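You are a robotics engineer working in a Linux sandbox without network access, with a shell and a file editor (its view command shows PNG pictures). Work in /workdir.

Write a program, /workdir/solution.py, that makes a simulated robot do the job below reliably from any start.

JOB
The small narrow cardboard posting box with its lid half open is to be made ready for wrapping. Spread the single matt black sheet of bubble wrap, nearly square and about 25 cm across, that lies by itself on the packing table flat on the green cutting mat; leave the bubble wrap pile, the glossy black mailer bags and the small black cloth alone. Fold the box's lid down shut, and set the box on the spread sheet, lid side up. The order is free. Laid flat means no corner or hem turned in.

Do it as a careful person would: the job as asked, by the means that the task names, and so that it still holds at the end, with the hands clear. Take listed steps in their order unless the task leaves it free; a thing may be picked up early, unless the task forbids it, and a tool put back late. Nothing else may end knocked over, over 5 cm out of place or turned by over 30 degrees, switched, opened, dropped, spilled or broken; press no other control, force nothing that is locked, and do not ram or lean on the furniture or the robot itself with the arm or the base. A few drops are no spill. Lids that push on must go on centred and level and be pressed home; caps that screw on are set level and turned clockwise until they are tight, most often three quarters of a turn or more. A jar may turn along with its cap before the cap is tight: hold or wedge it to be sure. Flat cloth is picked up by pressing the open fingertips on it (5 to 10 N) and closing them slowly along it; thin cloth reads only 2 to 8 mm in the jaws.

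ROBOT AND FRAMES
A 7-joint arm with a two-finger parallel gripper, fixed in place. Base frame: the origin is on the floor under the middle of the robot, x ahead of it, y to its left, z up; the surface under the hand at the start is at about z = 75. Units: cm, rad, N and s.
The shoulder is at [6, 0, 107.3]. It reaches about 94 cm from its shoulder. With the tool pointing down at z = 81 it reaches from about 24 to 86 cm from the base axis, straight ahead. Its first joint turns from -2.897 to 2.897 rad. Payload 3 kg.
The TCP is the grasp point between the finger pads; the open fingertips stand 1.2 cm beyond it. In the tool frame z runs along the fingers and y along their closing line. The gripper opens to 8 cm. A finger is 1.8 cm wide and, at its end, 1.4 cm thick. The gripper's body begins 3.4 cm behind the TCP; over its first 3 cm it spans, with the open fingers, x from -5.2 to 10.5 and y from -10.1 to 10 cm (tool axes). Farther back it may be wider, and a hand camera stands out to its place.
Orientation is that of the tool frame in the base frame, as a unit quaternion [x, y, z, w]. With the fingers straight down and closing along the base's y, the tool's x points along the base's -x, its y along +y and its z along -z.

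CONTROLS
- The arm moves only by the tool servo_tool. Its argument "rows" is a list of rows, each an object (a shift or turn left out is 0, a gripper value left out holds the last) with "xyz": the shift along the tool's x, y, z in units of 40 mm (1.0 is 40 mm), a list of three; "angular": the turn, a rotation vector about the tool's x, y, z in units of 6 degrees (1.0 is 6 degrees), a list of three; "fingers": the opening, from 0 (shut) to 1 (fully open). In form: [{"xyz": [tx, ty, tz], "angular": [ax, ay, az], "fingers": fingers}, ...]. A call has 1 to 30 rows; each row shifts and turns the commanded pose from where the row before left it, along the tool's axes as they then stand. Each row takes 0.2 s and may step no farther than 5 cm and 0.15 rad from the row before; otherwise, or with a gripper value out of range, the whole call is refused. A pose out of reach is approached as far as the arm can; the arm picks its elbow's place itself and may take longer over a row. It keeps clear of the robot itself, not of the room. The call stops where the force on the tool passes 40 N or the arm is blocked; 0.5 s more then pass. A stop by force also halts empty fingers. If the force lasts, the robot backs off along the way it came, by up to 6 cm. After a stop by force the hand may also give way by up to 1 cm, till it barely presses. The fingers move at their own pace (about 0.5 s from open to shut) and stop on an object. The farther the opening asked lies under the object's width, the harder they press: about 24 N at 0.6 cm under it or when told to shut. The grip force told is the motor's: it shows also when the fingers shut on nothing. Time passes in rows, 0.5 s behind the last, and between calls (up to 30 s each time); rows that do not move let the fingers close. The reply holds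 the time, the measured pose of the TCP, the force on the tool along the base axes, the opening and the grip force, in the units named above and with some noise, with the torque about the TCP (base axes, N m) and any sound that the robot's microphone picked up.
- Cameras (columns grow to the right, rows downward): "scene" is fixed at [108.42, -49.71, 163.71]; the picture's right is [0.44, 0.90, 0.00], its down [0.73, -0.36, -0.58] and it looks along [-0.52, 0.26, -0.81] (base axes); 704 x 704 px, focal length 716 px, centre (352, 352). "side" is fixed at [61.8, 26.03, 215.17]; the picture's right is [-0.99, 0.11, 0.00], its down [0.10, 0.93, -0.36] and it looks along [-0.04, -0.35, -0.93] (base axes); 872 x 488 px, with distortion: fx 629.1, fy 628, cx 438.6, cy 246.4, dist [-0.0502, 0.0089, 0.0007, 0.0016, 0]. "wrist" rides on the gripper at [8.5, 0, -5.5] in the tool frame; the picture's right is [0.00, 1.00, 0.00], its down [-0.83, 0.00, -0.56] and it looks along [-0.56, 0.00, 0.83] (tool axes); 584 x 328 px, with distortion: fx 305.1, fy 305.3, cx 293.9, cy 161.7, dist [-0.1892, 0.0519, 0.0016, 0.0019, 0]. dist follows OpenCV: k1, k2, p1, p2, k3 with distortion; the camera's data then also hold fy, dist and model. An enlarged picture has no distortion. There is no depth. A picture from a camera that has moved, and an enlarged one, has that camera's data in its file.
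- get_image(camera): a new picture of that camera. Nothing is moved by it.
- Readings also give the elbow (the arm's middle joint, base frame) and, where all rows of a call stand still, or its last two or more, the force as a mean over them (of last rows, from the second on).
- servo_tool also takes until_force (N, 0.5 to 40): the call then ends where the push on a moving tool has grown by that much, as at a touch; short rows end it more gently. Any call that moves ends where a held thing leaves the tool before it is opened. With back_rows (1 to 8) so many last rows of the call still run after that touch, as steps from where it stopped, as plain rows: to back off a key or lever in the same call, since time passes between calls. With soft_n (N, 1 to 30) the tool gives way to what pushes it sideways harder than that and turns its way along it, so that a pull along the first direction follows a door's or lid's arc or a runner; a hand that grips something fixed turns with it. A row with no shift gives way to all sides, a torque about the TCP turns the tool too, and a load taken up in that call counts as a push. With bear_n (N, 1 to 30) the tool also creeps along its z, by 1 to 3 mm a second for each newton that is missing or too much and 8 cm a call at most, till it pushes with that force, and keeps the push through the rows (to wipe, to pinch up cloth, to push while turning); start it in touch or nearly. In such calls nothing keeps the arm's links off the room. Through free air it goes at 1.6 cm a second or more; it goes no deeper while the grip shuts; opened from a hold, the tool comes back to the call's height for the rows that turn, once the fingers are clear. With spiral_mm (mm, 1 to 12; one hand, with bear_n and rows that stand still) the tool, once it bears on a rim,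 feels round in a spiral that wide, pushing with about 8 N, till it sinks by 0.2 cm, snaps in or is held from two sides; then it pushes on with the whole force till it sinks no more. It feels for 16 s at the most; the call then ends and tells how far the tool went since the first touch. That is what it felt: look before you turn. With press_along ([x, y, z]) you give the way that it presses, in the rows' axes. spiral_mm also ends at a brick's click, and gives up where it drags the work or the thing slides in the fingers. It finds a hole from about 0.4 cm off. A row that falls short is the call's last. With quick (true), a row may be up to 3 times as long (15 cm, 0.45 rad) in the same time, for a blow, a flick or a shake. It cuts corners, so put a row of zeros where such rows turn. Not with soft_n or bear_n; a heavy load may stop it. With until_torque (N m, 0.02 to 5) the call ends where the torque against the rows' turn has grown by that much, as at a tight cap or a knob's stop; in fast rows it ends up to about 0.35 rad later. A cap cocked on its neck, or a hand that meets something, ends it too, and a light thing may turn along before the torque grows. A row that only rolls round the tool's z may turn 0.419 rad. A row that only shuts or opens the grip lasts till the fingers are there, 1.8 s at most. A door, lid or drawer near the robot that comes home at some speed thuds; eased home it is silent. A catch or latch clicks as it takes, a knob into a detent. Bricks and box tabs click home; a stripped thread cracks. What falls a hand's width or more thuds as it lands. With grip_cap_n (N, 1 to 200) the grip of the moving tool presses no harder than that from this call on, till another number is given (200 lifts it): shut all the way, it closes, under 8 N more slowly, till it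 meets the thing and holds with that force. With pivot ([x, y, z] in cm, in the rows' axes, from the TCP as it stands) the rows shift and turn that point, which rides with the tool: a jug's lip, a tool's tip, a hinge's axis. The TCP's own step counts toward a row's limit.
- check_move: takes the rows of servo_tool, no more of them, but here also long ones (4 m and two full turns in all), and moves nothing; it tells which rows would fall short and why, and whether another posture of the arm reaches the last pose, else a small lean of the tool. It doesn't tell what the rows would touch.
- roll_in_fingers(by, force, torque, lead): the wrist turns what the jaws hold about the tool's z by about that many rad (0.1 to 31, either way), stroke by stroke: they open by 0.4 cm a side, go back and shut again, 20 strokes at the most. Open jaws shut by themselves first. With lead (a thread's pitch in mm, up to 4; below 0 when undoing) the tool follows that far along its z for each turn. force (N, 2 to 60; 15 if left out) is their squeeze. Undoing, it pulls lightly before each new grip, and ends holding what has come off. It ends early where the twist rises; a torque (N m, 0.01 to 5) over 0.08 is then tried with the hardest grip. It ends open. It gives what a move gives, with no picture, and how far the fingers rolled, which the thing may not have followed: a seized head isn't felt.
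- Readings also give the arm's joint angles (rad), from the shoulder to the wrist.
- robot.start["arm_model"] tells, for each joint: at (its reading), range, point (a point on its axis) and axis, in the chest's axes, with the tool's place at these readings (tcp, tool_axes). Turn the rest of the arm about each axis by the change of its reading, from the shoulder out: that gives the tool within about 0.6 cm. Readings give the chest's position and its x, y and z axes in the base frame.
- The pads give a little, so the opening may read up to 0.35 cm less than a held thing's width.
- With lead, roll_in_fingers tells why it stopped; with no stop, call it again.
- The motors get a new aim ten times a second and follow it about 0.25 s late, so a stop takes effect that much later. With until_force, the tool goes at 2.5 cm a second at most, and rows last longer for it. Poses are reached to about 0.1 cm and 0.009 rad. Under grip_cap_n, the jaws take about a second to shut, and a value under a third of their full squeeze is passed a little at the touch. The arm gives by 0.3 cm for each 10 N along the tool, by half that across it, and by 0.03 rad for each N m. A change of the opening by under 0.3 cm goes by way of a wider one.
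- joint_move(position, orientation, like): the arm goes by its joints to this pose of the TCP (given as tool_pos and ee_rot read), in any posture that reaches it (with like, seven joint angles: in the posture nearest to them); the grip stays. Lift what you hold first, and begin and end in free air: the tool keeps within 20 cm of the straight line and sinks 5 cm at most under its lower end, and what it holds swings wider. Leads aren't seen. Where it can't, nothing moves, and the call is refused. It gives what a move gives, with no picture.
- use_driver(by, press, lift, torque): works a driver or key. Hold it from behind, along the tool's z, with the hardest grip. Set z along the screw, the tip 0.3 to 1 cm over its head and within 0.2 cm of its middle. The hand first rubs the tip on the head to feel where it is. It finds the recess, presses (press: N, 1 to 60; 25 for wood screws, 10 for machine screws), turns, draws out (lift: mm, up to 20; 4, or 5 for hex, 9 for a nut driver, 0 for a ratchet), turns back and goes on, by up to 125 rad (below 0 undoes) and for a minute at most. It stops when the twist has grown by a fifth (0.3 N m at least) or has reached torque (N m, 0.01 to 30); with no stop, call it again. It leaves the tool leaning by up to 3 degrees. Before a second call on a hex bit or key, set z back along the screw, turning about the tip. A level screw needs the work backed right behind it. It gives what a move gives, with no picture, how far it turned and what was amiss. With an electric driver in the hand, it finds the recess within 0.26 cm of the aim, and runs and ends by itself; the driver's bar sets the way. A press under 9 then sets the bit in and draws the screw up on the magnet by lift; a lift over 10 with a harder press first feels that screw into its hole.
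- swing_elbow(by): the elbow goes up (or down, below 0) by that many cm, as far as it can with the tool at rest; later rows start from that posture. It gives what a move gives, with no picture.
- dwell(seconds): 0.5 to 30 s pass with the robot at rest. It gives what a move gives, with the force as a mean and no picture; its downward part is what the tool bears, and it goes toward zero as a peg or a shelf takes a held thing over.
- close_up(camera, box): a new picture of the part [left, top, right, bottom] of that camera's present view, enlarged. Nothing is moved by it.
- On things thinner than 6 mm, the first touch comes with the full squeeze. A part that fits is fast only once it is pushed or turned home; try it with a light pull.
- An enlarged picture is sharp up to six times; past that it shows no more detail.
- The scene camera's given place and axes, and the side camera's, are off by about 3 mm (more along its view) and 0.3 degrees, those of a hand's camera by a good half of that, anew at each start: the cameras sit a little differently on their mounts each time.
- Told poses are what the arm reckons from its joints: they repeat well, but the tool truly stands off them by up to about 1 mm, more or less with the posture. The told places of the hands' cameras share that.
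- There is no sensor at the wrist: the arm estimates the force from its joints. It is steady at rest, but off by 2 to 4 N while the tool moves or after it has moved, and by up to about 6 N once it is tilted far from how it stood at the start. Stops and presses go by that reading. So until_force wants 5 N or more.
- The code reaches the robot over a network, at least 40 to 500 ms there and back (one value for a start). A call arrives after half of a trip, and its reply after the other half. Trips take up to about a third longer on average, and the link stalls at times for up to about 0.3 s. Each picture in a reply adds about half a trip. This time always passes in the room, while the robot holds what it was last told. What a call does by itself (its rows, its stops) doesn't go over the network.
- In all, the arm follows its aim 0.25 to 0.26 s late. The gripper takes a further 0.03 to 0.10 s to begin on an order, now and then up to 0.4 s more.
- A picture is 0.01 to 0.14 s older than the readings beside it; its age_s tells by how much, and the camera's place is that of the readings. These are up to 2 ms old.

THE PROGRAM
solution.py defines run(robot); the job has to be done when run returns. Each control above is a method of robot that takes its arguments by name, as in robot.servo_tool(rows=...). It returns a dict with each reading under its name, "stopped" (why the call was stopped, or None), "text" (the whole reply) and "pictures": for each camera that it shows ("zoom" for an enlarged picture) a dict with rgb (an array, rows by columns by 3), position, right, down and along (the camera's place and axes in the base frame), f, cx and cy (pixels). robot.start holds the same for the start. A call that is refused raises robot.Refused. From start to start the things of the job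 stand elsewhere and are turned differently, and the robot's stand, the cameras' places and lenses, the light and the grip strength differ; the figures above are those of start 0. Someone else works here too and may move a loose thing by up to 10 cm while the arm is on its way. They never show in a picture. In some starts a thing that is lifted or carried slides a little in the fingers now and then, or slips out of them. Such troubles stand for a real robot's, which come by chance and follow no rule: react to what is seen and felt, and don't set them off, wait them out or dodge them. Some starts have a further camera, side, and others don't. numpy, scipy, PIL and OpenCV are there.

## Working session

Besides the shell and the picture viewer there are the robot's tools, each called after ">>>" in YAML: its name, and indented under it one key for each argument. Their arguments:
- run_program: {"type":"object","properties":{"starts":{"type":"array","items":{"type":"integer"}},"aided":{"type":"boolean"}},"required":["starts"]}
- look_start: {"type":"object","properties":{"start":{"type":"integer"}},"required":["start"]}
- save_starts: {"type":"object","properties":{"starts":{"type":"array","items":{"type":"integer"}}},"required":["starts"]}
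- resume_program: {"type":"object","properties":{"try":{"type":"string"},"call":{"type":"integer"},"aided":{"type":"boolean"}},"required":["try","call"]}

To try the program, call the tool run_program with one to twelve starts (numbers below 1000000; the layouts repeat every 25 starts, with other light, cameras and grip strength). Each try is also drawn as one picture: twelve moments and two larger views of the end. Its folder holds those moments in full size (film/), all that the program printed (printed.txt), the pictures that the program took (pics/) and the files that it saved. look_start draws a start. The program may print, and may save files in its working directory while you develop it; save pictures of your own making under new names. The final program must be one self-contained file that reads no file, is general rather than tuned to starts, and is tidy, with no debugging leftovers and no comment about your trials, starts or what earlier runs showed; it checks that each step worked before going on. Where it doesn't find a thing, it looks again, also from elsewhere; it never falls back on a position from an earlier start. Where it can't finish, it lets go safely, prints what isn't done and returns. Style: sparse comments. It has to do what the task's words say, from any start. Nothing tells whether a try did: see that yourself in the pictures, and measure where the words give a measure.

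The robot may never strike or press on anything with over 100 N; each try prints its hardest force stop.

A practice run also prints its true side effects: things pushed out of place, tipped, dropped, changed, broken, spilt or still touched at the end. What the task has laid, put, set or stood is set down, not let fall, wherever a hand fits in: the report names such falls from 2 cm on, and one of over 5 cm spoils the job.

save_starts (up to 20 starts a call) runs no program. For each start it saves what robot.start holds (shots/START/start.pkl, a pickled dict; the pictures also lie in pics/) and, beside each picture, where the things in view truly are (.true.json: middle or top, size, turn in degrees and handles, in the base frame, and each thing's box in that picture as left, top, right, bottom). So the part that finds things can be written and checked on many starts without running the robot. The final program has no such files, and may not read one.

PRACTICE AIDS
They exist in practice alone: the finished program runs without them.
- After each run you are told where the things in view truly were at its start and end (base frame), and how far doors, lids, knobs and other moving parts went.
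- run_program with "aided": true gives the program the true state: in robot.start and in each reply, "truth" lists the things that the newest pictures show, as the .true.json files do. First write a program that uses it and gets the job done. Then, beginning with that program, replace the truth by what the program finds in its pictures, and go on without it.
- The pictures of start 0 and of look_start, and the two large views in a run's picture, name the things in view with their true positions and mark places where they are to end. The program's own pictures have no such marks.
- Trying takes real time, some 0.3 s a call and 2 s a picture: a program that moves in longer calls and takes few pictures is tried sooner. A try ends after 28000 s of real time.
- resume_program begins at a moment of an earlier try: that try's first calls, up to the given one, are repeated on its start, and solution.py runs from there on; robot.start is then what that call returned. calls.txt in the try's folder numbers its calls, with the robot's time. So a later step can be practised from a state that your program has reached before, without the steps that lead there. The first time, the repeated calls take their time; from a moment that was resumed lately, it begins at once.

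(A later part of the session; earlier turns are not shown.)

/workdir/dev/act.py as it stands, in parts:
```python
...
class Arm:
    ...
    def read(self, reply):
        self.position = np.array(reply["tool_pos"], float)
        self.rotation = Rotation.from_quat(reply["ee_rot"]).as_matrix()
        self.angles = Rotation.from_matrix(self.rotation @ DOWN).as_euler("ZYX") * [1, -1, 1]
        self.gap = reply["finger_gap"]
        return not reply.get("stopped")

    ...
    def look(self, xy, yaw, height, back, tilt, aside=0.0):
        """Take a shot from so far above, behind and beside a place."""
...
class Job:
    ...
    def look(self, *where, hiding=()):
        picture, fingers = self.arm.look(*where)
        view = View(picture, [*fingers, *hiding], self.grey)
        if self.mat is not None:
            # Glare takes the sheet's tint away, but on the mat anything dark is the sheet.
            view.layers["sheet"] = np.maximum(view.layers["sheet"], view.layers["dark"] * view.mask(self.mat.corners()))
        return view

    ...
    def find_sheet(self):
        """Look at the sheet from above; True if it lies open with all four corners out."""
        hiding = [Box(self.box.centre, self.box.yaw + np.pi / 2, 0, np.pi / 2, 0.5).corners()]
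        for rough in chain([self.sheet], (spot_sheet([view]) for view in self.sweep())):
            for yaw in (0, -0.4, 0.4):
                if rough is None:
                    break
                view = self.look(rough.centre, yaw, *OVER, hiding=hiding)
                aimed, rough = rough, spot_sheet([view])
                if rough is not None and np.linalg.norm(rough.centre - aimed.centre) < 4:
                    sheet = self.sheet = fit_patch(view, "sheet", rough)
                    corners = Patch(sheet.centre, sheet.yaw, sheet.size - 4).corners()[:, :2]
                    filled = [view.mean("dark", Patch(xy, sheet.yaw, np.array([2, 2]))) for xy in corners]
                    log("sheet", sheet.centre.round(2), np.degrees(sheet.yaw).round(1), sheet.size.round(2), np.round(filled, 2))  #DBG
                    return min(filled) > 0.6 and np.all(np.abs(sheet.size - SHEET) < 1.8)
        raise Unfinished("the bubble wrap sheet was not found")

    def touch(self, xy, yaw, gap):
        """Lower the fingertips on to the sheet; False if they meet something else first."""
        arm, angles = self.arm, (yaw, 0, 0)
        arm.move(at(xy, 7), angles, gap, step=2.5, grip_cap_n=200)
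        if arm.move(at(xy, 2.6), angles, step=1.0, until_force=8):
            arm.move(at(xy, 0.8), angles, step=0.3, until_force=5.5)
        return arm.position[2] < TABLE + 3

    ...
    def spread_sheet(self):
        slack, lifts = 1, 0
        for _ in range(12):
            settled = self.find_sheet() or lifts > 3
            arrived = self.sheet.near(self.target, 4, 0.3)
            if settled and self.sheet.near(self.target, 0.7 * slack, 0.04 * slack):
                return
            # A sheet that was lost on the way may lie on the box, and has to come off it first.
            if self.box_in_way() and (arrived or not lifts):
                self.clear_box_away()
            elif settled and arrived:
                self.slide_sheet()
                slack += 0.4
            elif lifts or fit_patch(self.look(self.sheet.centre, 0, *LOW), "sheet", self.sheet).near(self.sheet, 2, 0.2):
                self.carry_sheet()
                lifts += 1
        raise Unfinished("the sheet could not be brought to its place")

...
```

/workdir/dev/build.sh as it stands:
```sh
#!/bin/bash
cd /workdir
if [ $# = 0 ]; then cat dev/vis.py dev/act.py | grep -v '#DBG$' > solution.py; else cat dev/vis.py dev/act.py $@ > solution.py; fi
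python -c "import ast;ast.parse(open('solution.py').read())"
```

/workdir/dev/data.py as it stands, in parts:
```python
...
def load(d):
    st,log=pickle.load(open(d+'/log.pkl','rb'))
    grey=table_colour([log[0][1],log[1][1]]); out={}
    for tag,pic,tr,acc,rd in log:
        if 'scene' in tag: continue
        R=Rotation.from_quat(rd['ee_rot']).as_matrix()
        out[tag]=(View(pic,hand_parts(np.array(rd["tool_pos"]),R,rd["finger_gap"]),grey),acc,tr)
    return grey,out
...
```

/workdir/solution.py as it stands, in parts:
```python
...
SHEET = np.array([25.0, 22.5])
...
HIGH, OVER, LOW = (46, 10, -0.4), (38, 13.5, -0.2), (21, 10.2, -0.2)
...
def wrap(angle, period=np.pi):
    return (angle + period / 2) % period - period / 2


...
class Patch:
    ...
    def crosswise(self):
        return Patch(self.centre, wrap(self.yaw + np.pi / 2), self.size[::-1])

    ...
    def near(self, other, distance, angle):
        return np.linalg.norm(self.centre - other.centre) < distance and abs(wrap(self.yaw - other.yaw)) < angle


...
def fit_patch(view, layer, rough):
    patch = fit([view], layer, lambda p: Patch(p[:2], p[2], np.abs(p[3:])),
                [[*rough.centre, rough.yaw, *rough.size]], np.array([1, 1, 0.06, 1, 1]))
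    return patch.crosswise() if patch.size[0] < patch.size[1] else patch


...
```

>>> run_program:
  starts: [16,8,10]
  aided: true

```text
start 16: the program ran to its end; ended at 234 s after 127 calls; force stops 0; side effects: none; picture: runs/026_start16/film.png
truly, at the start (base frame, cm): bubble wrap sheet middle [41.0, 6.0, 75.2], its own corners [[53.7, 17.0, 75.2], [28.7, 17.5, 75.2], [28.3, -5.0, 75.2], [53.3, -5.5, 75.2]], 100% lying open; cutting mat top [77.0, -27.0, 75.2], turned -180.0 degrees; posting box lid middle [63.8, -2.7, 80.7], turned to 45.6 degrees (shut 90.0, open 0.0); posting box middle [64.0, -3.6, 75.1], turned -79.0 degrees; lid ear middle [56.2, -5.3, 79.4], turned to 90.0 degrees (shut 0.0, open 90.0); corner tab middle [55.7, -3.8, 76.9], turned to 90.0 degrees (shut 0.0, open 90.0); box near end wall middle [55.7, -5.2, 76.6], turned to 90.0 degrees (shut 0.0, open 90.0); tuck flap middle [64.3, -5.6, 81.7], turned to 90.0 degrees (shut 0.0, open 105.0); corner tab middle [56.2, -6.6, 76.9], turned to 90.0 degrees (shut 0.0, open 90.0); box back wall middle [63.4, -0.8, 76.9], turned to 90.0 degrees (shut 0.0, open 90.0); box front wall middle [64.5, -6.5, 76.8], turned to 90.0 degrees (shut 0.0, open 90.0); lid ear middle [71.8, -2.3, 79.4], turned to 90.0 degrees (shut 0.0, open 90.0); corner tab middle [71.7, -0.7, 76.9], turned to 90.0 degrees (shut 0.0, open 90.0); corner tab middle [72.3, -3.5, 76.9], turned to 90.0 degrees (shut 0.0, open 90.0); box far end wall middle [72.2, -2.1, 76.6], turned to 90.0 degrees (shut 0.0, open 90.0); clear plastic bag middle [48.5, -26.3, 75.8], its own corners [[50.9, -15.3, 75.9], [42.0, -17.3, 76.2], [46.2, -37.7, 75.3], [55.2, -35.9, 75.9]], 100% lying open
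truly, at the end (base frame, cm): bubble wrap sheet middle [75.8, -26.6, 75.4], its own corners [[88.3, -15.3, 75.4], [63.3, -15.4, 75.4], [63.3, -37.9, 75.4], [88.3, -37.8, 75.4]], 100% lying open; cutting mat top [77.0, -27.0, 75.2], turned 180.0 degrees; posting box lid middle [75.6, -27.2, 79.4], turned to 90.0 degrees (shut 90.0, open 0.0); posting box middle [75.4, -27.2, 75.8], turned -179.0 degrees; tuck flap middle [73.1, -27.2, 78.1], turned to 104.9 degrees (shut 0.0, open 105.0); box front wall middle [72.5, -27.2, 77.5], turned to 90.0 degrees (shut 0.0, open 90.0); box back wall middle [78.4, -27.2, 77.6], turned to 90.0 degrees (shut 0.0, open 90.0); lid ear middle [75.6, -19.3, 77.6], turned to 90.0 degrees (shut 0.0, open 90.0); box near end wall middle [75.3, -18.8, 77.2], turned to 90.0 degrees (shut 0.0, open 90.0); cutting mat middle [73.5, -30.9, 75.1], turned 180.0 degrees; grey rectangular glasses middle [73.1, -41.8, 76.8], turned -180.0 degrees; right stock box flap middle [64.1, -51.7, 84.1], turned to -3.0 degrees (shut 90.0, open 0.0); right temple arm middle [73.7, -42.3, 76.3], turned to 87.7 degrees (shut 88.0, open 0.0); left temple arm middle [72.7, -42.3, 75.7], turned to 85.0 degrees (shut 85.0, open 0.0); narrow black sunglasses middle [73.1, -46.0, 76.8], turned -180.0 degrees; brown rectangular glasses middle [55.8, -41.8, 76.8], turned -180.0 degrees
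truly, parts that move: posting box lid turns from 90 (shut) to 0 (open) degrees: 45.6 at the start, 45.6 to 90 on the way, 90 at the end; lid ear turns from 0 (shut) to 90 (open) degrees: 90 at the start, 90 to 90 on the way, 90 at the end; corner tab turns from 0 (shut) to 90 (open) degrees: 90 at the start, 90 to 90 on the way, 90 at the end; box near end wall turns from 0 (shut) to 90 (open) degrees: 90 at the start, 90 to 90 on the way, 90 at the end; tuck flap turns from 0 (shut) to 105 (open) degrees: 90 at the start, 90 to 105 on the way, 104.9 at the end; corner tab turns from 0 (shut) to 90 (open) degrees: 90 at the start, 90 to 90 on the way, 90 at the end; box back wall turns from 0 (shut) to 90 (open) degrees: 90 at the start, 78.6 to 90 on the way, 90 at the end; box front wall turns from 0 (shut) to 90 (open) degrees: 90 at the start, 90 to 90 on the way, 90 at the end

start 8: the program ran to its end; ended at 197 s after 118 calls; force stops 0; side effects: none; picture: runs/026_start8/film.png
truly, at the start (base frame, cm): bubble wrap sheet middle [41.0, 11.0, 75.2], its own corners [[53.7, 22.0, 75.2], [28.7, 22.5, 75.2], [28.3, 0.0, 75.2], [53.3, -0.5, 75.2]], 100% lying open; cutting mat top [77.0, -22.0, 75.2], turned -180.0 degrees; posting box lid middle [69.7, 3.8, 80.7], turned to 45.6 degrees (shut 90.0, open 0.0); posting box middle [69.6, 2.9, 75.1], turned -97.0 degrees; lid ear middle [61.7, 3.7, 79.4], turned to 90.0 degrees (shut 0.0, open 90.0); corner tab middle [61.6, 5.2, 76.9], turned to 90.0 degrees (shut 0.0, open 90.0); box near end wall middle [61.2, 3.9, 76.6], turned to 90.0 degrees (shut 0.0, open 90.0); corner tab middle [61.3, 2.4, 76.9], turned to 90.0 degrees (shut 0.0, open 90.0); tuck flap middle [69.3,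 0.9, 81.7], turned to 90.0 degrees (shut 0.0, open 105.0); box back wall middle [69.9, 5.8, 76.9], turned to 90.0 degrees (shut 0.0, open 90.0); box front wall middle [69.2, 0.0, 76.8], turned to 90.0 degrees (shut 0.0, open 90.0)
truly, at the end (base frame, cm): bubble wrap sheet middle [76.0, -21.9, 75.4], its own corners [[88.2, -10.3, 75.4], [63.2, -11.0, 75.4], [63.8, -33.5, 75.4], [88.8, -32.8, 75.4]], 100% lying open; cutting mat top [77.0, -22.0, 75.2], turned 180.0 degrees; posting box lid middle [76.0, -22.0, 79.3], turned to 90.0 degrees (shut 90.0, open 0.0); posting box middle [75.9, -22.0, 75.7], turned -178.0 degrees; tuck flap middle [73.5, -22.1, 78.0], turned to 104.8 degrees (shut 0.0, open 105.0); box front wall middle [72.9, -22.1, 77.4], turned to 90.0 degrees (shut 0.0, open 90.0); box back wall middle [78.8, -22.0, 77.6], turned to 90.0 degrees (shut 0.0, open 90.0); box far end wall middle [76.1, -30.4, 77.2], turned to 90.0 degrees (shut 0.0, open 90.0); cutting mat middle [73.5, -25.9, 75.1], turned 180.0 degrees; grey rectangular glasses middle [73.1, -36.8, 76.8], turned -180.0 degrees; right stock box flap middle [64.1, -46.7, 84.1], turned to -3.0 degrees (shut 90.0, open 0.0); right temple arm middle [73.7, -37.3, 76.3], turned to 87.7 degrees (shut 88.0, open 0.0); left temple arm middle [72.7, -37.3, 75.7], turned to 85.0 degrees (shut 85.0, open 0.0); narrow black sunglasses middle [73.1, -41.0, 76.8], turned -180.0 degrees; third stock box flap middle [80.4, -47.1, 83.6], turned to 2.0 degrees (shut 90.0, open 0.0); brown rectangular glasses middle [55.8, -36.8, 76.8], turned -180.0 degrees
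truly, parts that move: posting box lid turns from 90 (shut) to 0 (open) degrees: 45.6 at the start, 45.6 to 90 on the way, 90 at the end; lid ear turns from 0 (shut) to 90 (open) degrees: 90 at the start, 90 to 90 on the way, 90 at the end; corner tab turns from 0 (shut) to 90 (open) degrees: 90 at the start, 90 to 90 on the way, 90 at the end; box near end wall turns from 0 (shut) to 90 (open) degrees: 90 at the start, 90 to 90 on the way, 90 at the end; corner tab turns from 0 (shut) to 90 (open) degrees: 90 at the start, 90 to 90 on the way, 90 at the end; tuck flap turns from 0 (shut) to 105 (open) degrees: 90 at the start, 90 to 105 on the way, 104.8 at the end; box back wall turns from 0 (shut) to 90 (open) degrees: 90 at the start, 75.4 to 90 on the way, 90 at the end; box front wall turns from 0 (shut) to 90 (open) degrees: 90 at the start, 90 to 90 on the way, 90 at the end

start 10: the program ran to its end; ended at 254 s after 135 calls; force stops 0; side effects: none; picture: runs/026_start10/film.png
truly, at the start (base frame, cm): bubble wrap sheet middle [41.0, 11.0, 75.2], its own corners [[53.7, 22.0, 75.2], [28.7, 22.5, 75.2], [28.3, 0.0, 75.2], [53.3, -0.5, 75.2]], 100% lying open; cutting mat top [77.0, -22.0, 75.2], turned -180.0 degrees; posting box lid middle [72.9, 4.7, 80.7], turned to 45.6 degrees (shut 90.0, open 0.0); posting box middle [72.6, 3.9, 75.1], turned -112.0 degrees; lid ear middle [65.2, 6.7, 79.4], turned to 90.0 degrees (shut 0.0, open 90.0); corner tab middle [64.5, 5.6, 76.9], turned to 90.0 degrees (shut 0.0, open 90.0); box near end wall middle [64.8, 7.0, 76.6], turned to 90.0 degrees (shut 0.0, open 90.0); corner tab middle [65.5, 8.2, 76.9], turned to 90.0 degrees (shut 0.0, open 90.0); tuck flap middle [71.8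, 2.0, 81.7], turned to 90.0 degrees (shut 0.0, open 105.0); box front wall middle [71.5, 1.1, 76.8], turned to 90.0 degrees (shut 0.0, open 90.0); clear plastic bag middle [48.5, -21.3, 75.8], its own corners [[50.9, -10.3, 75.9], [42.0, -12.3, 76.2], [46.2, -32.7, 75.3], [55.2, -30.9, 75.9]], 100% lying open; clear plastic bag middle [51.3, -21.1, 75.3], its own corners [[54.8, -10.5, 75.5], [45.7, -11.4, 75.1], [47.8, -32.3, 75.1], [57.0, -31.4, 75.5]], 100% lying open; clear plastic bag middle [48.7, -21.5, 75.5], its own corners [[49.2, -10.4, 75.4], [40.8, -13.8, 76.4], [48.2, -33.2, 75.3], [56.8, -30.0, 75.9]], 100% lying open; box back wall middle [73.7, 6.6, 76.9], turned to 90.0 degrees (shut 0.0, open 90.0); clear plastic bag middle [48.2, -25.0, 76.1], its own corners [[47.5, -13.9, 76.1], [39.5, -18.2, 76.5], [49.1, -36.7, 76.1], [57.2, -32.5, 76.2]], 100% lying open; black mailer pile middle [35.5, -21.0, 75.8], turned 173.0 degrees
truly, at the end (base frame, cm): bubble wrap sheet middle [76.0, -22.2, 75.4], its own corners [[88.7, -11.2, 75.4], [63.7, -10.8, 75.4], [63.3, -33.2, 75.4], [88.3, -33.7, 75.4]], 100% lying open; cutting mat top [77.0, -22.0, 75.2], turned 180.0 degrees; posting box lid middle [76.1, -22.4, 79.3], turned to 90.0 degrees (shut 90.0, open 0.0); posting box middle [76.0, -22.4, 75.7], turned -179.0 degrees; tuck flap middle [73.6, -22.4, 78.0], turned to 104.8 degrees (shut 0.0, open 105.0); box front wall middle [73.0, -22.4, 77.4], turned to 90.0 degrees (shut 0.0, open 90.0); box back wall middle [78.9, -22.3, 77.6], turned to 90.0 degrees (shut 0.0, open 90.0); box near end wall middle [75.9, -14.0, 77.2], turned to 90.0 degrees (shut 0.0, open 90.0); cutting mat middle [73.5, -25.9, 75.1], turned 180.0 degrees; grey rectangular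 glasses middle [73.1, -36.8, 76.8], turned -180.0 degrees; right stock box flap middle [64.1, -46.7, 84.1], turned to -3.0 degrees (shut 90.0, open 0.0); right temple arm middle [73.7, -37.3, 76.3], turned to 87.7 degrees (shut 88.0, open 0.0); left temple arm middle [72.7, -37.3, 75.7], turned to 85.0 degrees (shut 85.0, open 0.0); narrow black sunglasses middle [73.1, -41.0, 76.8], turned -180.0 degrees; brown rectangular glasses middle [55.8, -36.8, 76.8], turned -180.0 degrees; third stock box flap middle [80.4, -47.1, 83.6], turned to 2.0 degrees (shut 90.0, open 0.0)
truly, parts that move: posting box lid turns from 90 (shut) to 0 (open) degrees: 45.6 at the start, 45.6 to 90 on the way, 90 at the end; lid ear turns from 0 (shut) to 90 (open) degrees: 90 at the start, 90 to 90 on the way, 90 at the end; corner tab turns from 0 (shut) to 90 (open) degrees: 90 at the start, 90 to 90 on the way, 90 at the end; box near end wall turns from 0 (shut) to 90 (open) degrees: 90 at the start, 90 to 90 on the way, 90 at the end; corner tab turns from 0 (shut) to 90 (open) degrees: 90 at the start, 90 to 90 on the way, 90 at the end; tuck flap turns from 0 (shut) to 105 (open) degrees: 90 at the start, 90 to 105 on the way, 104.8 at the end; box front wall turns from 0 (shut) to 90 (open) degrees: 90 at the start, 90 to 90 on the way, 90 at the end; box back wall turns from 0 (shut) to 90 (open) degrees: 90 at the start, 72.2 to 90 on the way, 90 at the end
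```

```bash
cd /workdir && for s in 16 8 10; do echo == $s; cat runs/026_start$s/printed.txt; grep -A1 '>>' runs/026_start$s/trace.txt | grep -v 'target\|^--\|move \|fingers ' | awk '/track/{gsub(/[][]/," "); if (sqrt($3*$3+$4*$4)<0.6) next} {print}' | cut -c1-170; done
```

```text
== 16
   >> FAULT moved front
10 PIC find_box  pivot [64.7, -7.2, 78.7] {'posting lid': 45.9} sheet [41.0, 6.0, 75.2] yaw -1.1 top 75.2 open 1.0
   >> box [63.51 -3.73] [-79.1  57.5  11.5] [0.9, 0.88, 0.14]
   >> track   1.4  -6.23  0.8 0.71
   >> box [ 64.96 -10.1 ] [-79.   41.9  90.9] [0.92, 0.88, 0.93]
   >> press True 4.97
   >> box [ 65.06 -10.69] [-79.1   0.8 106. ] [0.91, 0.88, 0.9]
   >> sheet [40.6   6.02] -0.6 [25.07 22.55] [1. 1. 1. 1.]
   >> FAULT moved sheet
43 PIC spread_sheet  pivot [64.8, -7.8, 78.7] {'tuck flap': 105.0} sheet [44.0, 11.1, 75.2] yaw 13.4 top 75.2 open 1.0
   >> sheet [43.71 10.94] 13.5 [24.93 22.08] [1. 1. 1. 1.]
   >> pinch [43.73 11.   76.59] 0.68 [0. 0.]
   >> carried [ 75.24 -26.84  93.05] 0.66
   >> sheet [ 75.25 -26.99] 7.3 [23.91 22.56] [1. 1. 1. 1.]
   >> sheet [ 75.25 -27.06] 1.1 [23.92 22.56] [1. 1. 1. 1.]
   >> box [ 65.06 -10.68] [-79.   0. 106.] [0.91, 0.89, 0.91]
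   >> set down [ 75.35 -27.06  77.61] 6.09
   >> box [ 75.27 -27.16] [-179.1    1.2  106. ] [0.93, 0.83, 0.91]
   >> box [ 75.33 -27.15] [  0.9   3.  106. ] [0.9, 0.82, 0.91]
   >> press True 4.96
   >> box [ 75.3  -27.16] [-179.1    0.   106. ] [0.91, 0.83, 0.89]
   >> sheet [ 75.24 -26.77] 0.3 [24.54 22.04] [1. 1. 1. 1.]
== 8
   >> box [69.52  3.07] [-96.5  46.6  87.8] [0.96, 0.95, 0.83]
   >> FAULT moved front
   >> press False 4.09
   >> box [68.73 -4.24] [83.5 24.8 78.8] [0.71, 0.71, 0.83]
   >> press True 5.04
   >> box [68.91 -4.12] [84.1  2.9 99.6] [0.89, 0.91, 0.82]
   >> sheet [40.96 11.04] -1.0 [25.26 22.77] [1. 1. 1. 1.]
   >> pinch [40.99 11.03 76.6 ] 0.46 [0. 0.]
   >> carried [ 75.61 -21.9   93.04] 0.46
   >> sheet [ 76.07 -21.94] 1.7 [24.37 22.44] [1. 1. 1. 1.]
   >> box [68.9 -4.1] [ 84.1   2.2 106. ] [0.87, 0.9, 0.81]
   >> set down [ 76.   -22.02  77.55] 6.12
   >> box [ 76.19 -22.  ] [  1.8   5.  105.3] [0.76, 0.76, 0.95]
   >> box [ 76.18 -22.  ] [ 1.8  5.4 93.8] [0.78, 0.75, 0.94]
   >> press True 5.08
   >> box [ 76.16 -22.01] [ 1.8  4.3 96.2] [0.82, 0.77, 0.94]
   >> sheet [ 75.91 -21.94] 1.6 [24.63 22.27] [1. 1. 1. 1.]
== 10
   >> FAULT moved front
   >> box [72.43  3.92] [-112.1   47.4   87.7] [0.95, 0.95, 0.86]
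   >> track  -2.38 -6.23  -1.1 0.93
   >> box [70.   -2.26] [-111.9   46.5   87.7] [0.93, 0.93, 0.83]
   >> press True 5.1
   >> box [69.78 -2.97] [ 68.    5.6 106. ] [0.94, 0.93, 0.89]
   >> sheet [40.94 10.94] -1.1 [25.25 22.71] [1. 1. 1. 1.]
   >> pinch [40.97 10.9  76.63] 0.62 [0. 0.]
   >> carried [ 75.94 -22.15  92.87] 0.61
   >> sheet [ 73.86 -22.29] 1.3 [24.66 22.78] [1. 1. 1. 1.]
   >> sheet [ 75.91 -22.23] 0.5 [24.61 22.57] [1. 1. 1. 1.]
   >> box [69.76 -2.99] [ 68.    5.9 106. ] [0.93, 0.91, 0.9]
   >> FAULT moved axis
76 PIC carry_box  pivot [76.1, -2.2, 78.7] {'tuck flap': 105.0} sheet [76.0, -22.2, 75.6] yaw -0.9 top 77.1 open 1.0
   >> track   5.09 -1.89  0.4 0.92
   >> box [74.87 -4.9 ] [ 68.2   5.9 105.2] [0.92, 0.89, 0.87]
   >> set down [ 76.01 -22.22  77.48] 6.1
   >> box [ 76.   -22.21] [  0.7   7.1 106. ] [0.89, 0.78, 0.86]
   >> box [ 76.   -22.25] [  0.9   6.8 106. ] [0.9, 0.76, 0.9]
   >> press True 5.16
   >> box [ 76.05 -22.2 ] [  0.7   6.7 106. ] [0.89, 0.81, 0.92]
   >> sheet [ 75.95 -22.4 ] -0.8 [24.95 22.58] [1. 1. 1. 1.]
```

```bash
cd /workdir; sed -n '/FAULT/,/press True/p' runs/026_start8/trace.txt | sed 's/stopped in row.*got/STOP/' | cut -c1-150; python - <<'E'
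import pickle, numpy as np
exec(open('dev/vis.py').read())
from PIL import Image
_,log=pickle.load(open('runs/026_start8/log.pkl','rb'))
print([l[0] for l in log])
Image.fromarray(np.hstack([l[1]['rgb'] for l in log[7:10]])).save('pics/s8.png')
E
```

```text
   >> FAULT moved front
   >> track [-0.02 -0.14] 0.3 0.72
21 move press_lid 45.6 [69.57, 4.19, 85.03] [-0.3, 1.3, -0.2] 0.0 None []
22 move press_lid 52.4 [69.51, 2.85, 80.45] [0.6, 0.5, -0.6] 0.0 None []
23 move press_lid 53.2 [69.5, 2.87, 80.31] [1.0, -0.7, -0.6] 0.0 None []
24 move press_lid 55.8 [69.55, 2.81, 79.09] [0.4, 0.3, -0.9] 0.0 None []
   >> press False 4.09
25 move rise 56.7 [69.52, 2.85, 86.95] [-0.2, 1.3, -2.4] 0.0 None []
26 move look 57.7 [67.1, 3.28, 92.29] [0.4, 1.0, -1.4] 8.02 None []
27 PIC find_box  pivot [69.2, -0.6, 78.6] {'posting lid': 65.4, 'tuck flap': 105.0, 'back wall': 75.9} sheet [41.0, 11.0, 75.2] yaw -1.1 top 75.2 open
28 move look 59.4 [67.55, -3.56, 92.3] [2.7, 0.1, -1.3] 8.02 None []
29 PIC find_box  pivot [69.2, -0.6, 78.6] {'posting lid': 65.4, 'tuck flap': 105.0, 'back wall': 75.9} sheet [41.0, 11.0, 75.2] yaw -1.1 top 75.2 open
30 move look 61.1 [67.88, -12.51, 98.25] [0.6, 0.0, -0.5] 8.02 None []
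31 PIC find_box  pivot [69.2, -0.6, 78.6] {'posting lid': 65.4, 'tuck flap': 105.0, 'back wall': 75.9} sheet [41.0, 11.0, 75.2] yaw -1.1 top 75.2 open
32 move look 63.2 [67.82, 12.49, 98.3] [1.1, -0.2, 0.8] 8.02 None []
33 PIC find_box  pivot [69.2, -0.6, 78.6] {'posting lid': 65.4, 'tuck flap': 105.0, 'back wall': 75.9} sheet [41.0, 11.0, 75.2] yaw -1.1 top 75.2 open
   >> box [68.73 -4.24] [83.5 24.8 78.8] [0.71, 0.71, 0.83]
   >> track [0.01 0.02] 0.0 0.71
   >> track [-0.1  -0.06] -0.2 0.73
   >> track [0.13 0.01] 0.1 0.84
34 move fold_flap 67.0 [68.58, -5.34, 85.08] [0.2, 2.4, 0.0] 8.02 None []
35 PIC fold_flap  pivot [69.2, -0.6, 78.6] {'posting lid': 65.4, 'tuck flap': 105.0, 'back wall': 75.9} sheet [41.0, 11.0, 75.2] yaw -1.1 top 75.2 ope
   >> track [ 0.12 -0.1 ] -0.1 0.68
36 move fold_flap 68.0 [68.69, -5.15, 82.68] [0.4, 0.3, 1.5] 8.02 None []
37 move fold_flap 70.2 [68.65, -4.38, 78.71] [1.2, -0.7, -0.1] 8.02 None []
38 fingers squeeze 71.7 [68.65, -4.43, 78.72] [0.5, -1.4, -1.3] 6.23 None []
39 fingers squeeze 72.7 [68.67, -4.43, 78.72] [0.3, -1.5, -1.0] 6.23 None []
40 fingers fold_flap 74.1 [68.67, -4.43, 78.72] [0.2, -1.9, -0.6] 8.02 None []
41 move fold_flap 75.3 [68.53, -5.68, 86.6] [2.2, 0.4, 0.4] 8.02 None []
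42 move look 76.6 [66.36, -4.04, 92.35] [-0.2, 0.9, 0.7] 8.02 None []
43 PIC fold_flap  pivot [69.2, -1.4, 78.7] {'posting lid': 67.2, 'tuck flap': 105.0} sheet [41.0, 11.0, 75.2] yaw -1.1 top 75.2 open 1.0
   >> track [ 0.05 -0.5 ] -0.7 0.77
44 move press_lid 78.0 [68.74, -5.05, 83.81] [-0.3, -1.9, 0.3] 0.0 None []
45 move press_lid 83.6 [68.8, -4.61, 80.19] [0.6, 1.6, -0.9] 0.0 None []
46 move press_lid 85.1 [68.8, -4.64, 80.04] [-0.1, 1.1, 1.3] 0.0 STOP ['heard: thud']
   >> press True 5.04
['survey', 'survey', 'find_box', 'find_box', 'find_box', 'fold_flap', 'fold_flap', 'find_box', 'find_box', 'find_box', 'find_box', 'fold_flap', 'fold_flap', 'find_box', 'find_box', 'find_box', 'find_sheet', 'spread_sheet', 'find_sheet', 'find_box', 'find_box', 'find_box', 'carry_box', 'find_box', 'find_box', 'find_box', 'find_box', 'find_box', 'find_box', 'find_box', 'find_box', 'find_box', 'find_sheet']
```

View /workdir/pics/s8.png

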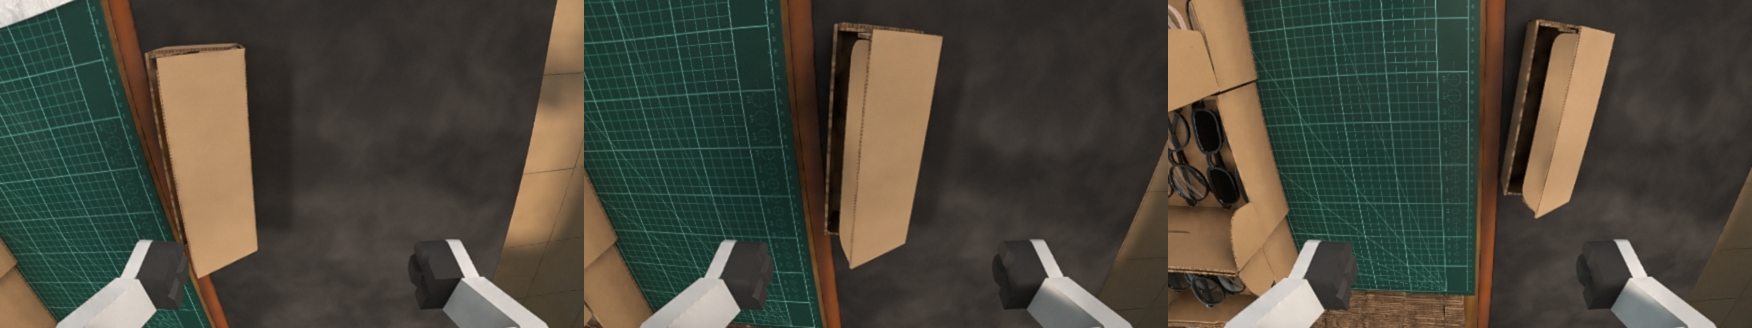

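```bash
cd /workdir && python - <<'E'
import glob,re,numpy as np
S=[]
for f in glob.glob('runs/02[1246]*/trace.txt'):
    t=open(f).read()
    n=t.count('PIC spread_sheet')
    if n!=1: print(f,'LOW looks',n)
    for m in re.finditer(r'>> sheet \[(.*?)\] (\S+) \[(.*?)\] \[(.*?)\]',t):
        S.append([float(x) for x in (m[1]+' '+m[3]).split()])
S=np.array(S)
for name,k in (('table',S[:,0]<55),('mat',S[:,0]>70)):
    s=S[k]; print(name,len(s),'long',s[:,2].min(),s[:,2].max(),'short',s[:,3].min(),s[:,3].max(),'diff',np.sort(s[:,2]-s[:,3])[:4].round(2))
E
python - <<'E'
a=open('/workdir/dev/act.py').read()
a=a.replace('''                    sheet = self.sheet = fit_patch(view, "sheet", rough)
''','''                    sheet = fit_patch(view, "sheet", rough)
                    # A crease can make it look square; then it is taken to lie the way round that it did.
                    if np.ptp(sheet.size) < 1 and self.sheet and abs(wrap(sheet.yaw - self.sheet.yaw)) > np.pi / 4:
                        sheet = sheet.crosswise()
                    self.sheet = sheet
''')
a=a.replace("np.all(np.abs(sheet.size - SHEET) < 1.8)","np.all(np.abs(sheet.size - SHEET) < [2.2, 1.6])")
a=a.replace('''        for _ in range(12):
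            settled''','''        for turn in range(12):
            settled''')
a=a.replace('''            elif lifts or fit_patch(self.look(self.sheet.centre, 0, *LOW), "sheet", self.sheet).near(self.sheet, 2, 0.2):
''','''            elif lifts or turn > 2 or self.sheet_still_there():
''')
a=a.replace('''    def touch(self, xy''','''    def sheet_still_there(self):
        return fit_patch(self.look(self.sheet.centre, 0, *LOW), "sheet", self.sheet).near(self.sheet, 2, 0.2)

    def touch(self, xy''')
open('/workdir/dev/act.py','w').write(a)
E
cd /workdir; dev/build.sh; awk 'length>120{print FILENAME": "FNR": "length}' solution.py; python -m pyflakes solution.py 2>&1 | head; grep -n 'log(\|DBG\|open(' solution.py; wc -l solution.py; sed -n '/def find_sheet/,/def touch/p;/def spread_sheet/,$p' solution.py
```

```text
runs/022_start17/trace.txt LOW looks 0
runs/022_start5/trace.txt LOW looks 0
runs/021_start5/trace.txt LOW looks 0
runs/021_start15/trace.txt LOW looks 0
runs/021_start17/trace.txt LOW looks 0
runs/021_start9/trace.txt LOW looks 0
runs/022_start6/trace.txt LOW looks 0
runs/022_start1/trace.txt LOW looks 0
runs/026_start16/trace.txt LOW looks 2
table 22 long 24.7 25.54 short 22.08 23.49 diff [1.21 2.44 2.46 2.48]
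mat 54 long 23.56 25.64 short 21.76 23.71 diff [0.67 0.8  0.85 1.2 ]
python3.13: No module named pyflakes
97:    return green, np.log(red / green), np.log(blue / green)
636 solution.py
    def find_sheet(self):
        """Look at the sheet from above; True if it lies open with all four corners out."""
        hiding = [Box(self.box.centre, self.box.yaw + np.pi / 2, 0, np.pi / 2, 0.5).corners()]
        for rough in chain([self.sheet], (spot_sheet([view]) for view in self.sweep())):
            for yaw in (0, -0.4, 0.4):
                if rough is None:
                    break
                view = self.look(rough.centre, yaw, *OVER, hiding=hiding)
                aimed, rough = rough, spot_sheet([view])
                if rough is not None and np.linalg.norm(rough.centre - aimed.centre) < 4:
                    sheet = fit_patch(view, "sheet", rough)
                    # A crease can make it look square; then it is taken to lie the way round that it did.
                    if np.ptp(sheet.size) < 1 and self.sheet and abs(wrap(sheet.yaw - self.sheet.yaw)) > np.pi / 4:
                        sheet = sheet.crosswise()
                    self.sheet = sheet
                    corners = Patch(sheet.centre, sheet.yaw, sheet.size - 4).corners()[:, :2]
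                    filled = [view.mean("dark", Patch(xy, sheet.yaw, np.array([2, 2]))) for xy in corners]
                    return min(filled) > 0.6 and np.all(np.abs(sheet.size - SHEET) < [2.2, 1.6])
        raise Unfinished("the bubble wrap sheet was not found")

    def sheet_still_there(self):
        return fit_patch(self.look(self.sheet.centre, 0, *LOW), "sheet", self.sheet).near(self.sheet, 2, 0.2)

    def touch(self, xy, yaw, gap):
    def spread_sheet(self):
        slack, lifts = 1, 0
        for turn in range(12):
            settled = self.find_sheet() or lifts > 3
            arrived = self.sheet.near(self.target, 4, 0.3)
            if settled and self.sheet.near(self.target, 0.7 * slack, 0.04 * slack):
                return
            # A sheet that was lost on the way may lie on the box, and has to come off it first.
            if self.box_in_way() and (arrived or not lifts):
                self.clear_box_away()
            elif settled and arrived:
                self.slide_sheet()
                slack += 0.4
            elif lifts or turn > 2 or self.sheet_still_there():
                self.carry_sheet()
                lifts += 1
        raise Unfinished("the sheet could not be brought to its place")

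    def do(self):
        self.survey()
        self.shut_lid()
        for _ in range(3):
            if not self.sheet_spread:
                self.spread_sheet()
            if not self.box_placed:
                self.place_box()
            self.shut_lid()
            self.sheet_spread = self.find_sheet() and self.sheet.near(self.target, 2.5, 0.15)
            self.box_placed = self.sheet_spread and self.box.near(self.sheet.crosswise(), 3.0, 0.4)
            if self.box_placed:
                return

    def let_go(self):
        arm = self.arm
        if PINCHED < arm.gap < OPEN - 1:
            arm.move(at(arm.position[:2], 1.0), step=0.5, until_force=6)
        arm.fingers([OPEN] * 3)
        arm.rise(20)


def run(robot):
    job = Job(robot)
    try:
        job.do()
    except (Unfinished, robot.Refused) as reason:
        print("Stopped:", reason)
        job.let_go()
    for done, what in ((job.lid_shut, "the lid is not shut"),
                       (job.sheet_spread, "the sheet is not spread on the mat"),
                       (job.box_placed, "the box is not on the sheet")):
        if not done:
            print("Not done:", what)
```

```bash
cd /workdir && cp solution.py dev/final_a.py && md5sum solution.py
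```

```text
d1b3d8c7a20cf8acaa1623a9be2bf52e  solution.py
```

>>> run_program:
  starts: [68,69,70,71,72,73,74,75,77,79,84,92]

```text
start 68: the program ran to its end; ended at 225 s after 119 calls; force stops 0; side effects: none; picture: runs/027_start68/film.png
truly, at the start (base frame, cm): bubble wrap sheet middle [41.0, 11.0, 75.2], its own corners [[53.7, 22.0, 75.2], [28.7, 22.5, 75.2], [28.3, 0.0, 75.2], [53.3, -0.5, 75.2]], 100% lying open; cutting mat top [77.0, -22.0, 75.2], turned -180.0 degrees; posting box lid middle [66.3, -5.5, 80.7], turned to 45.6 degrees (shut 90.0, open 0.0); posting box middle [66.3, -6.4, 75.1], turned -94.0 degrees; black mailer bag middle [29.7, -21.0, 77.0], its own corners [[39.4, -6.8, 77.0], [25.2, -4.4, 77.1], [19.8, -35.9, 77.0], [34.1, -38.4, 77.1]], 100% lying open; black mailer bag middle [29.7, -20.6, 76.7], its own corners [[38.8, -6.0, 76.7], [24.4, -4.3, 76.7], [20.6, -36.0, 76.7], [35.0, -37.8, 76.8]], 100% lying open; black mailer pile middle [35.5, -21.0, 75.8], turned 173.0 degrees; clear plastic bag middle [48.2, -25.0, 76.1], its own corners [[47.5, -13.9, 76.1], [39.5, -18.2, 76.5], [49.1, -36.7, 76.1], [57.2, -32.5, 76.2]], 100% lying open; clear plastic bag middle [48.5, -21.3, 75.8], its own corners [[50.9, -10.3, 75.9], [42.0, -12.3, 76.2], [46.2, -32.7, 75.3], [55.2, -30.9, 75.9]], 100% lying open; clear plastic bag middle [48.7, -21.5, 75.5], its own corners [[49.2, -10.4, 75.4], [40.8, -13.8, 76.4], [48.2, -33.2, 75.3], [56.8, -30.0, 75.9]], 100% lying open; clear plastic bag middle [51.3, -21.1, 75.3], its own corners [[54.8, -10.5, 75.5], [45.7, -11.4, 75.1], [47.8, -32.3, 75.1], [57.0, -31.4, 75.5]], 100% lying open; bubble wrap pile middle [26.2, -50.7, 75.1], turned 180.0 degrees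; brown rectangular glasses middle [55.8, -36.8, 76.8], turned -180.0 degrees; left temple arm middle [55.4, -37.3, 75.7], turned to 85.0 degrees (shut 85.0, open 0.0); right temple arm middle [56.4, -37.3, 76.3], turned to 87.7 degrees (shut 88.0, open 0.0); pink square glasses middle [55.8, -41.5, 76.8], turned -180.0 degrees
truly, at the end (base frame, cm): bubble wrap sheet middle [75.8, -21.5, 75.4], its own corners [[88.3, -10.3, 75.4], [63.3, -10.2, 75.4], [63.3, -32.7, 75.4], [88.3, -32.8, 75.4]], 100% lying open; cutting mat top [77.0, -22.0, 75.2], turned 180.0 degrees; posting box lid middle [75.7, -22.1, 79.3], turned to 90.0 degrees (shut 90.0, open 0.0); posting box middle [75.6, -22.1, 75.7], turned 180.0 degrees; tuck flap middle [73.2, -22.1, 78.0], turned to 104.9 degrees (shut 0.0, open 105.0); box front wall middle [72.6, -22.1, 77.4], turned to 90.0 degrees (shut 0.0, open 90.0); box back wall middle [78.5, -22.1, 77.6], turned to 90.0 degrees (shut 0.0, open 90.0); box near end wall middle [75.6, -13.7, 77.2], turned to 90.0 degrees (shut 0.0, open 90.0); cutting mat middle [73.5, -25.9, 75.1], turned 180.0 degrees; grey rectangular glasses middle [73.1, -36.8, 76.8], turned -180.0 degrees; right stock box flap middle [64.1, -46.7, 84.1], turned to -3.0 degrees (shut 90.0, open 0.0); right temple arm middle [73.7, -37.3, 76.3], turned to 87.7 degrees (shut 88.0, open 0.0); left temple arm middle [72.7, -37.3, 75.7], turned to 85.0 degrees (shut 85.0, open 0.0); narrow black sunglasses middle [73.1, -41.0, 76.8], turned -180.0 degrees; brown rectangular glasses middle [55.8, -36.8, 76.8], turned -180.0 degrees; third stock box flap middle [80.4, -47.1, 83.6], turned to 2.0 degrees (shut 90.0, open 0.0)
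truly, parts that move: posting box lid turns from 90 (shut) to 0 (open) degrees: 45.6 at the start, 45.6 to 90 on the way, 90 at the end; left temple arm turns from 85 (shut) to 0 (open) degrees: 85 at the start, 85 to 85 on the way, 85 at the end; right temple arm turns from 88 (shut) to 0 (open) degrees: 87.7 at the start, 87.7 to 87.7 on the way, 87.7 at the end; lid ear turns from 0 (shut) to 90 (open) degrees: 90 at the start, 90 to 90 on the way, 90 at the end; corner tab turns from 0 (shut) to 90 (open) degrees: 90 at the start, 90 to 90 on the way, 90 at the end; box near end wall turns from 0 (shut) to 90 (open) degrees: 90 at the start, 90 to 90 on the way, 90 at the end; corner tab turns from 0 (shut) to 90 (open) degrees: 90 at the start, 90 to 90 on the way, 90 at the end; tuck flap turns from 0 (shut) to 105 (open) degrees: 90 at the start, 90 to 105 on the way, 104.9 at the end

start 69: the program ran to its end; ended at 147 s after 88 calls; force stops 0; side effects: none; picture: runs/027_start69/film.png
truly, at the start (base frame, cm): bubble wrap sheet middle [41.0, 11.0, 75.2], its own corners [[53.7, 22.0, 75.2], [28.7, 22.5, 75.2], [28.3, 0.0, 75.2], [53.3, -0.5, 75.2]], 100% lying open; cutting mat top [77.0, -22.0, 75.2], turned 180.0 degrees; posting box lid middle [72.1, -0.3, 80.7], turned to 45.6 degrees (shut 90.0, open 0.0); posting box middle [71.2, -0.8, 75.1], turned -151.0 degrees; tuck flap middle [69.5, -1.7, 81.7], turned to 90.0 degrees (shut 0.0, open 105.0); lid ear middle [67.3, 6.1, 79.4], turned to 90.0 degrees (shut 0.0, open 90.0); corner tab middle [66.1, 5.7, 76.9], turned to 90.0 degrees (shut 0.0, open 90.0); box near end wall middle [67.2, 6.6, 76.6], turned to 90.0 degrees (shut 0.0, open 90.0); corner tab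 middle [68.5, 7.1, 76.9], turned to 90.0 degrees (shut 0.0, open 90.0); box front wall middle [68.7, -2.2, 76.8], turned to 90.0 degrees (shut 0.0, open 90.0); clear plastic bag middle [48.5, -21.3, 75.8], its own corners [[50.9, -10.4, 75.9], [42.0, -12.3, 76.2], [46.2, -32.8, 75.3], [55.2, -30.9, 75.9]], 100% lying open; box back wall middle [73.8, 0.7, 76.9], turned to 90.0 degrees (shut 0.0, open 90.0); clear plastic bag middle [51.3, -21.1, 75.3], its own corners [[54.8, -10.5, 75.5], [45.7, -11.4, 75.1], [47.8, -32.3, 75.1], [57.0, -31.4, 75.5]], 100% lying open; clear plastic bag middle [48.7, -21.6, 75.5], its own corners [[49.2, -10.4, 75.4], [40.8, -13.8, 76.4], [48.2, -33.2, 75.3], [56.7, -30.0, 75.9]], 100% lying open; lid ear middle [75.0, -7.8, 79.4], turned to 90.0 degrees (shut 0.0, open 90.0); corner tab middle [74.0, -8.6, 76.9], turned to 90.0 degrees (shut 0.0, open 90.0)
truly, at the end (base frame, cm): bubble wrap sheet middle [75.4, -21.7, 75.4], its own corners [[87.5, -10.1, 75.4], [62.5, -10.9, 75.4], [63.3, -33.4, 75.4], [88.2, -32.6, 75.4]], 100% lying open; cutting mat top [77.0, -22.0, 75.2], turned 180.0 degrees; posting box lid middle [75.5, -22.0, 79.3], turned to 90.0 degrees (shut 90.0, open 0.0); posting box middle [75.4, -22.0, 75.7], turned -177.0 degrees; tuck flap middle [73.0, -22.1, 78.0], turned to 104.9 degrees (shut 0.0, open 105.0); box front wall middle [72.4, -22.1, 77.4], turned to 90.0 degrees (shut 0.0, open 90.0); box back wall middle [78.3, -21.9, 77.6], turned to 90.0 degrees (shut 0.0, open 90.0); box far end wall middle [75.7, -30.4, 77.2], turned to 90.0 degrees (shut 0.0, open 90.0); cutting mat middle [73.5, -25.9, 75.1], turned 180.0 degrees; grey rectangular glasses middle [73.1, -36.8, 76.8], turned -180.0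 degrees; right stock box flap middle [64.0, -46.7, 84.1], turned to -3.0 degrees (shut 90.0, open 0.0); right temple arm middle [73.7, -37.3, 76.3], turned to 87.7 degrees (shut 88.0, open 0.0); left temple arm middle [72.7, -37.3, 75.7], turned to 85.0 degrees (shut 85.0, open 0.0); narrow black sunglasses middle [73.1, -41.0, 76.8], turned -180.0 degrees; brown rectangular glasses middle [55.8, -36.8, 76.8], turned -180.0 degrees; third stock box flap middle [80.3, -47.1, 83.6], turned to 2.0 degrees (shut 90.0, open 0.0)
truly, parts that move: posting box lid turns from 90 (shut) to 0 (open) degrees: 45.6 at the start, 45.6 to 90 on the way, 90 at the end; tuck flap turns from 0 (shut) to 105 (open) degrees: 90 at the start, 90 to 105 on the way, 104.9 at the end; lid ear turns from 0 (shut) to 90 (open) degrees: 90 at the start, 90 to 90 on the way, 90 at the end; corner tab turns from 0 (shut) to 90 (open) degrees: 90 at the start, 90 to 90 on the way, 90 at the end; box near end wall turns from 0 (shut) to 90 (open) degrees: 90 at the start, 0 to 90 on the way, 90 at the end; corner tab turns from 0 (shut) to 90 (open) degrees: 90 at the start, 90 to 90 on the way, 90 at the end; box front wall turns from 0 (shut) to 90 (open) degrees: 90 at the start, 90 to 90 on the way, 90 at the end; box back wall turns from 0 (shut) to 90 (open) degrees: 90 at the start, 80.7 to 90 on the way, 90 at the end

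start 70: the program ran to its end; ended at 75 s after 44 calls; force stops 0; side effects: none; picture: runs/027_start70/film.png
truly, at the start (base frame, cm): bubble wrap sheet middle [41.0, 11.0, 75.2], its own corners [[53.7, 22.0, 75.2], [28.7, 22.5, 75.2], [28.3, 0.0, 75.2], [53.3, -0.5, 75.2]], 100% lying open; cutting mat top [77.0, -22.0, 75.2], turned -180.0 degrees; posting box lid middle [64.8, 1.6, 80.7], turned to 45.6 degrees (shut 90.0, open 0.0); posting box middle [63.9, 1.7, 75.1], turned 178.0 degrees; clear plastic bag middle [48.2, -25.0, 76.1], its own corners [[47.5, -13.9, 76.1], [39.5, -18.2, 76.5], [49.1, -36.7, 76.1], [57.2, -32.5, 76.2]], 100% lying open; black mailer bag middle [29.7, -21.0, 77.0], its own corners [[39.4, -6.8, 77.0], [25.2, -4.4, 77.1], [19.8, -35.9, 77.0], [34.1, -38.4, 77.1]], 100% lying open; black mailer pile middle [35.5, -21.0, 75.8], turned 173.0 degrees; black mailer bag middle [29.7, -20.6, 76.7], its own corners [[38.8, -6.0, 76.7], [24.4, -4.3, 76.7], [20.6, -36.0, 76.7], [35.0, -37.8, 76.8]], 100% lying open; clear plastic bag middle [48.5, -21.3, 75.8], its own corners [[50.9, -10.3, 75.9], [42.0, -12.3, 76.2], [46.2, -32.7, 75.3], [55.2, -30.9, 75.9]], 100% lying open; clear plastic bag middle [48.7, -21.5, 75.5], its own corners [[49.2, -10.4, 75.4], [40.8, -13.8, 76.4], [48.2, -33.2, 75.3], [56.8, -30.0, 75.9]], 100% lying open; clear plastic bag middle [51.3, -21.1, 75.3], its own corners [[54.8, -10.5, 75.5], [45.7, -11.4, 75.1], [47.8, -32.3, 75.1], [57.0, -31.4, 75.5]], 100% lying open; brown rectangular glasses middle [55.8, -36.8, 76.8], turned -180.0 degrees; right temple arm middle [56.4, -37.3, 76.3], turned to 87.7 degrees (shut 88.0, open 0.0); left temple arm middle [55.4, -37.3, 75.7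], turned to 85.0 degrees (shut 85.0, open 0.0); pink square glasses middle [55.8, -41.5, 76.8], turned -180.0 degrees; right temple arm middle [56.4, -42.3, 76.2], turned to 87.7 degrees (shut 88.0, open 0.0)
truly, at the end (base frame, cm): bubble wrap sheet middle [41.0, 11.0, 75.2], its own corners [[53.7, 22.0, 75.2], [28.7, 22.5, 75.2], [28.3, 0.0, 75.2], [53.3, -0.5, 75.2]], 100% lying open; cutting mat top [77.0, -22.0, 75.2], turned -180.0 degrees; posting box lid middle [63.0, 1.7, 78.7], turned to 90.0 degrees (shut 90.0, open 0.0)
truly, parts that move: posting box lid turns from 90 (shut) to 0 (open) degrees: 45.6 at the start, 45.6 to 90 on the way, 90 at the end; right temple arm turns from 88 (shut) to 0 (open) degrees: 87.7 at the start, 87.7 to 87.7 on the way, 87.7 at the end; left temple arm turns from 85 (shut) to 0 (open) degrees: 85 at the start, 85 to 85 on the way, 85 at the end; right temple arm turns from 88 (shut) to 0 (open) degrees: 87.7 at the start, 87.7 to 87.7 on the way, 87.7 at the end; tuck flap turns from 0 (shut) to 105 (open) degrees: 90 at the start, 90 to 105 on the way, 105 at the end; lid ear turns from 0 (shut) to 90 (open) degrees: 90 at the start, 90 to 90 on the way, 90 at the end; box front wall turns from 0 (shut) to 90 (open) degrees: 90 at the start, 90 to 90 on the way, 90 at the end; corner tab turns from 0 (shut) to 90 (open) degrees: 90 at the start, 90 to 90 on the way, 90 at the end
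Stopped: the bubble wrap sheet was not found
Not done: the sheet is not spread on the mat
Not done: the box is not on the sheet

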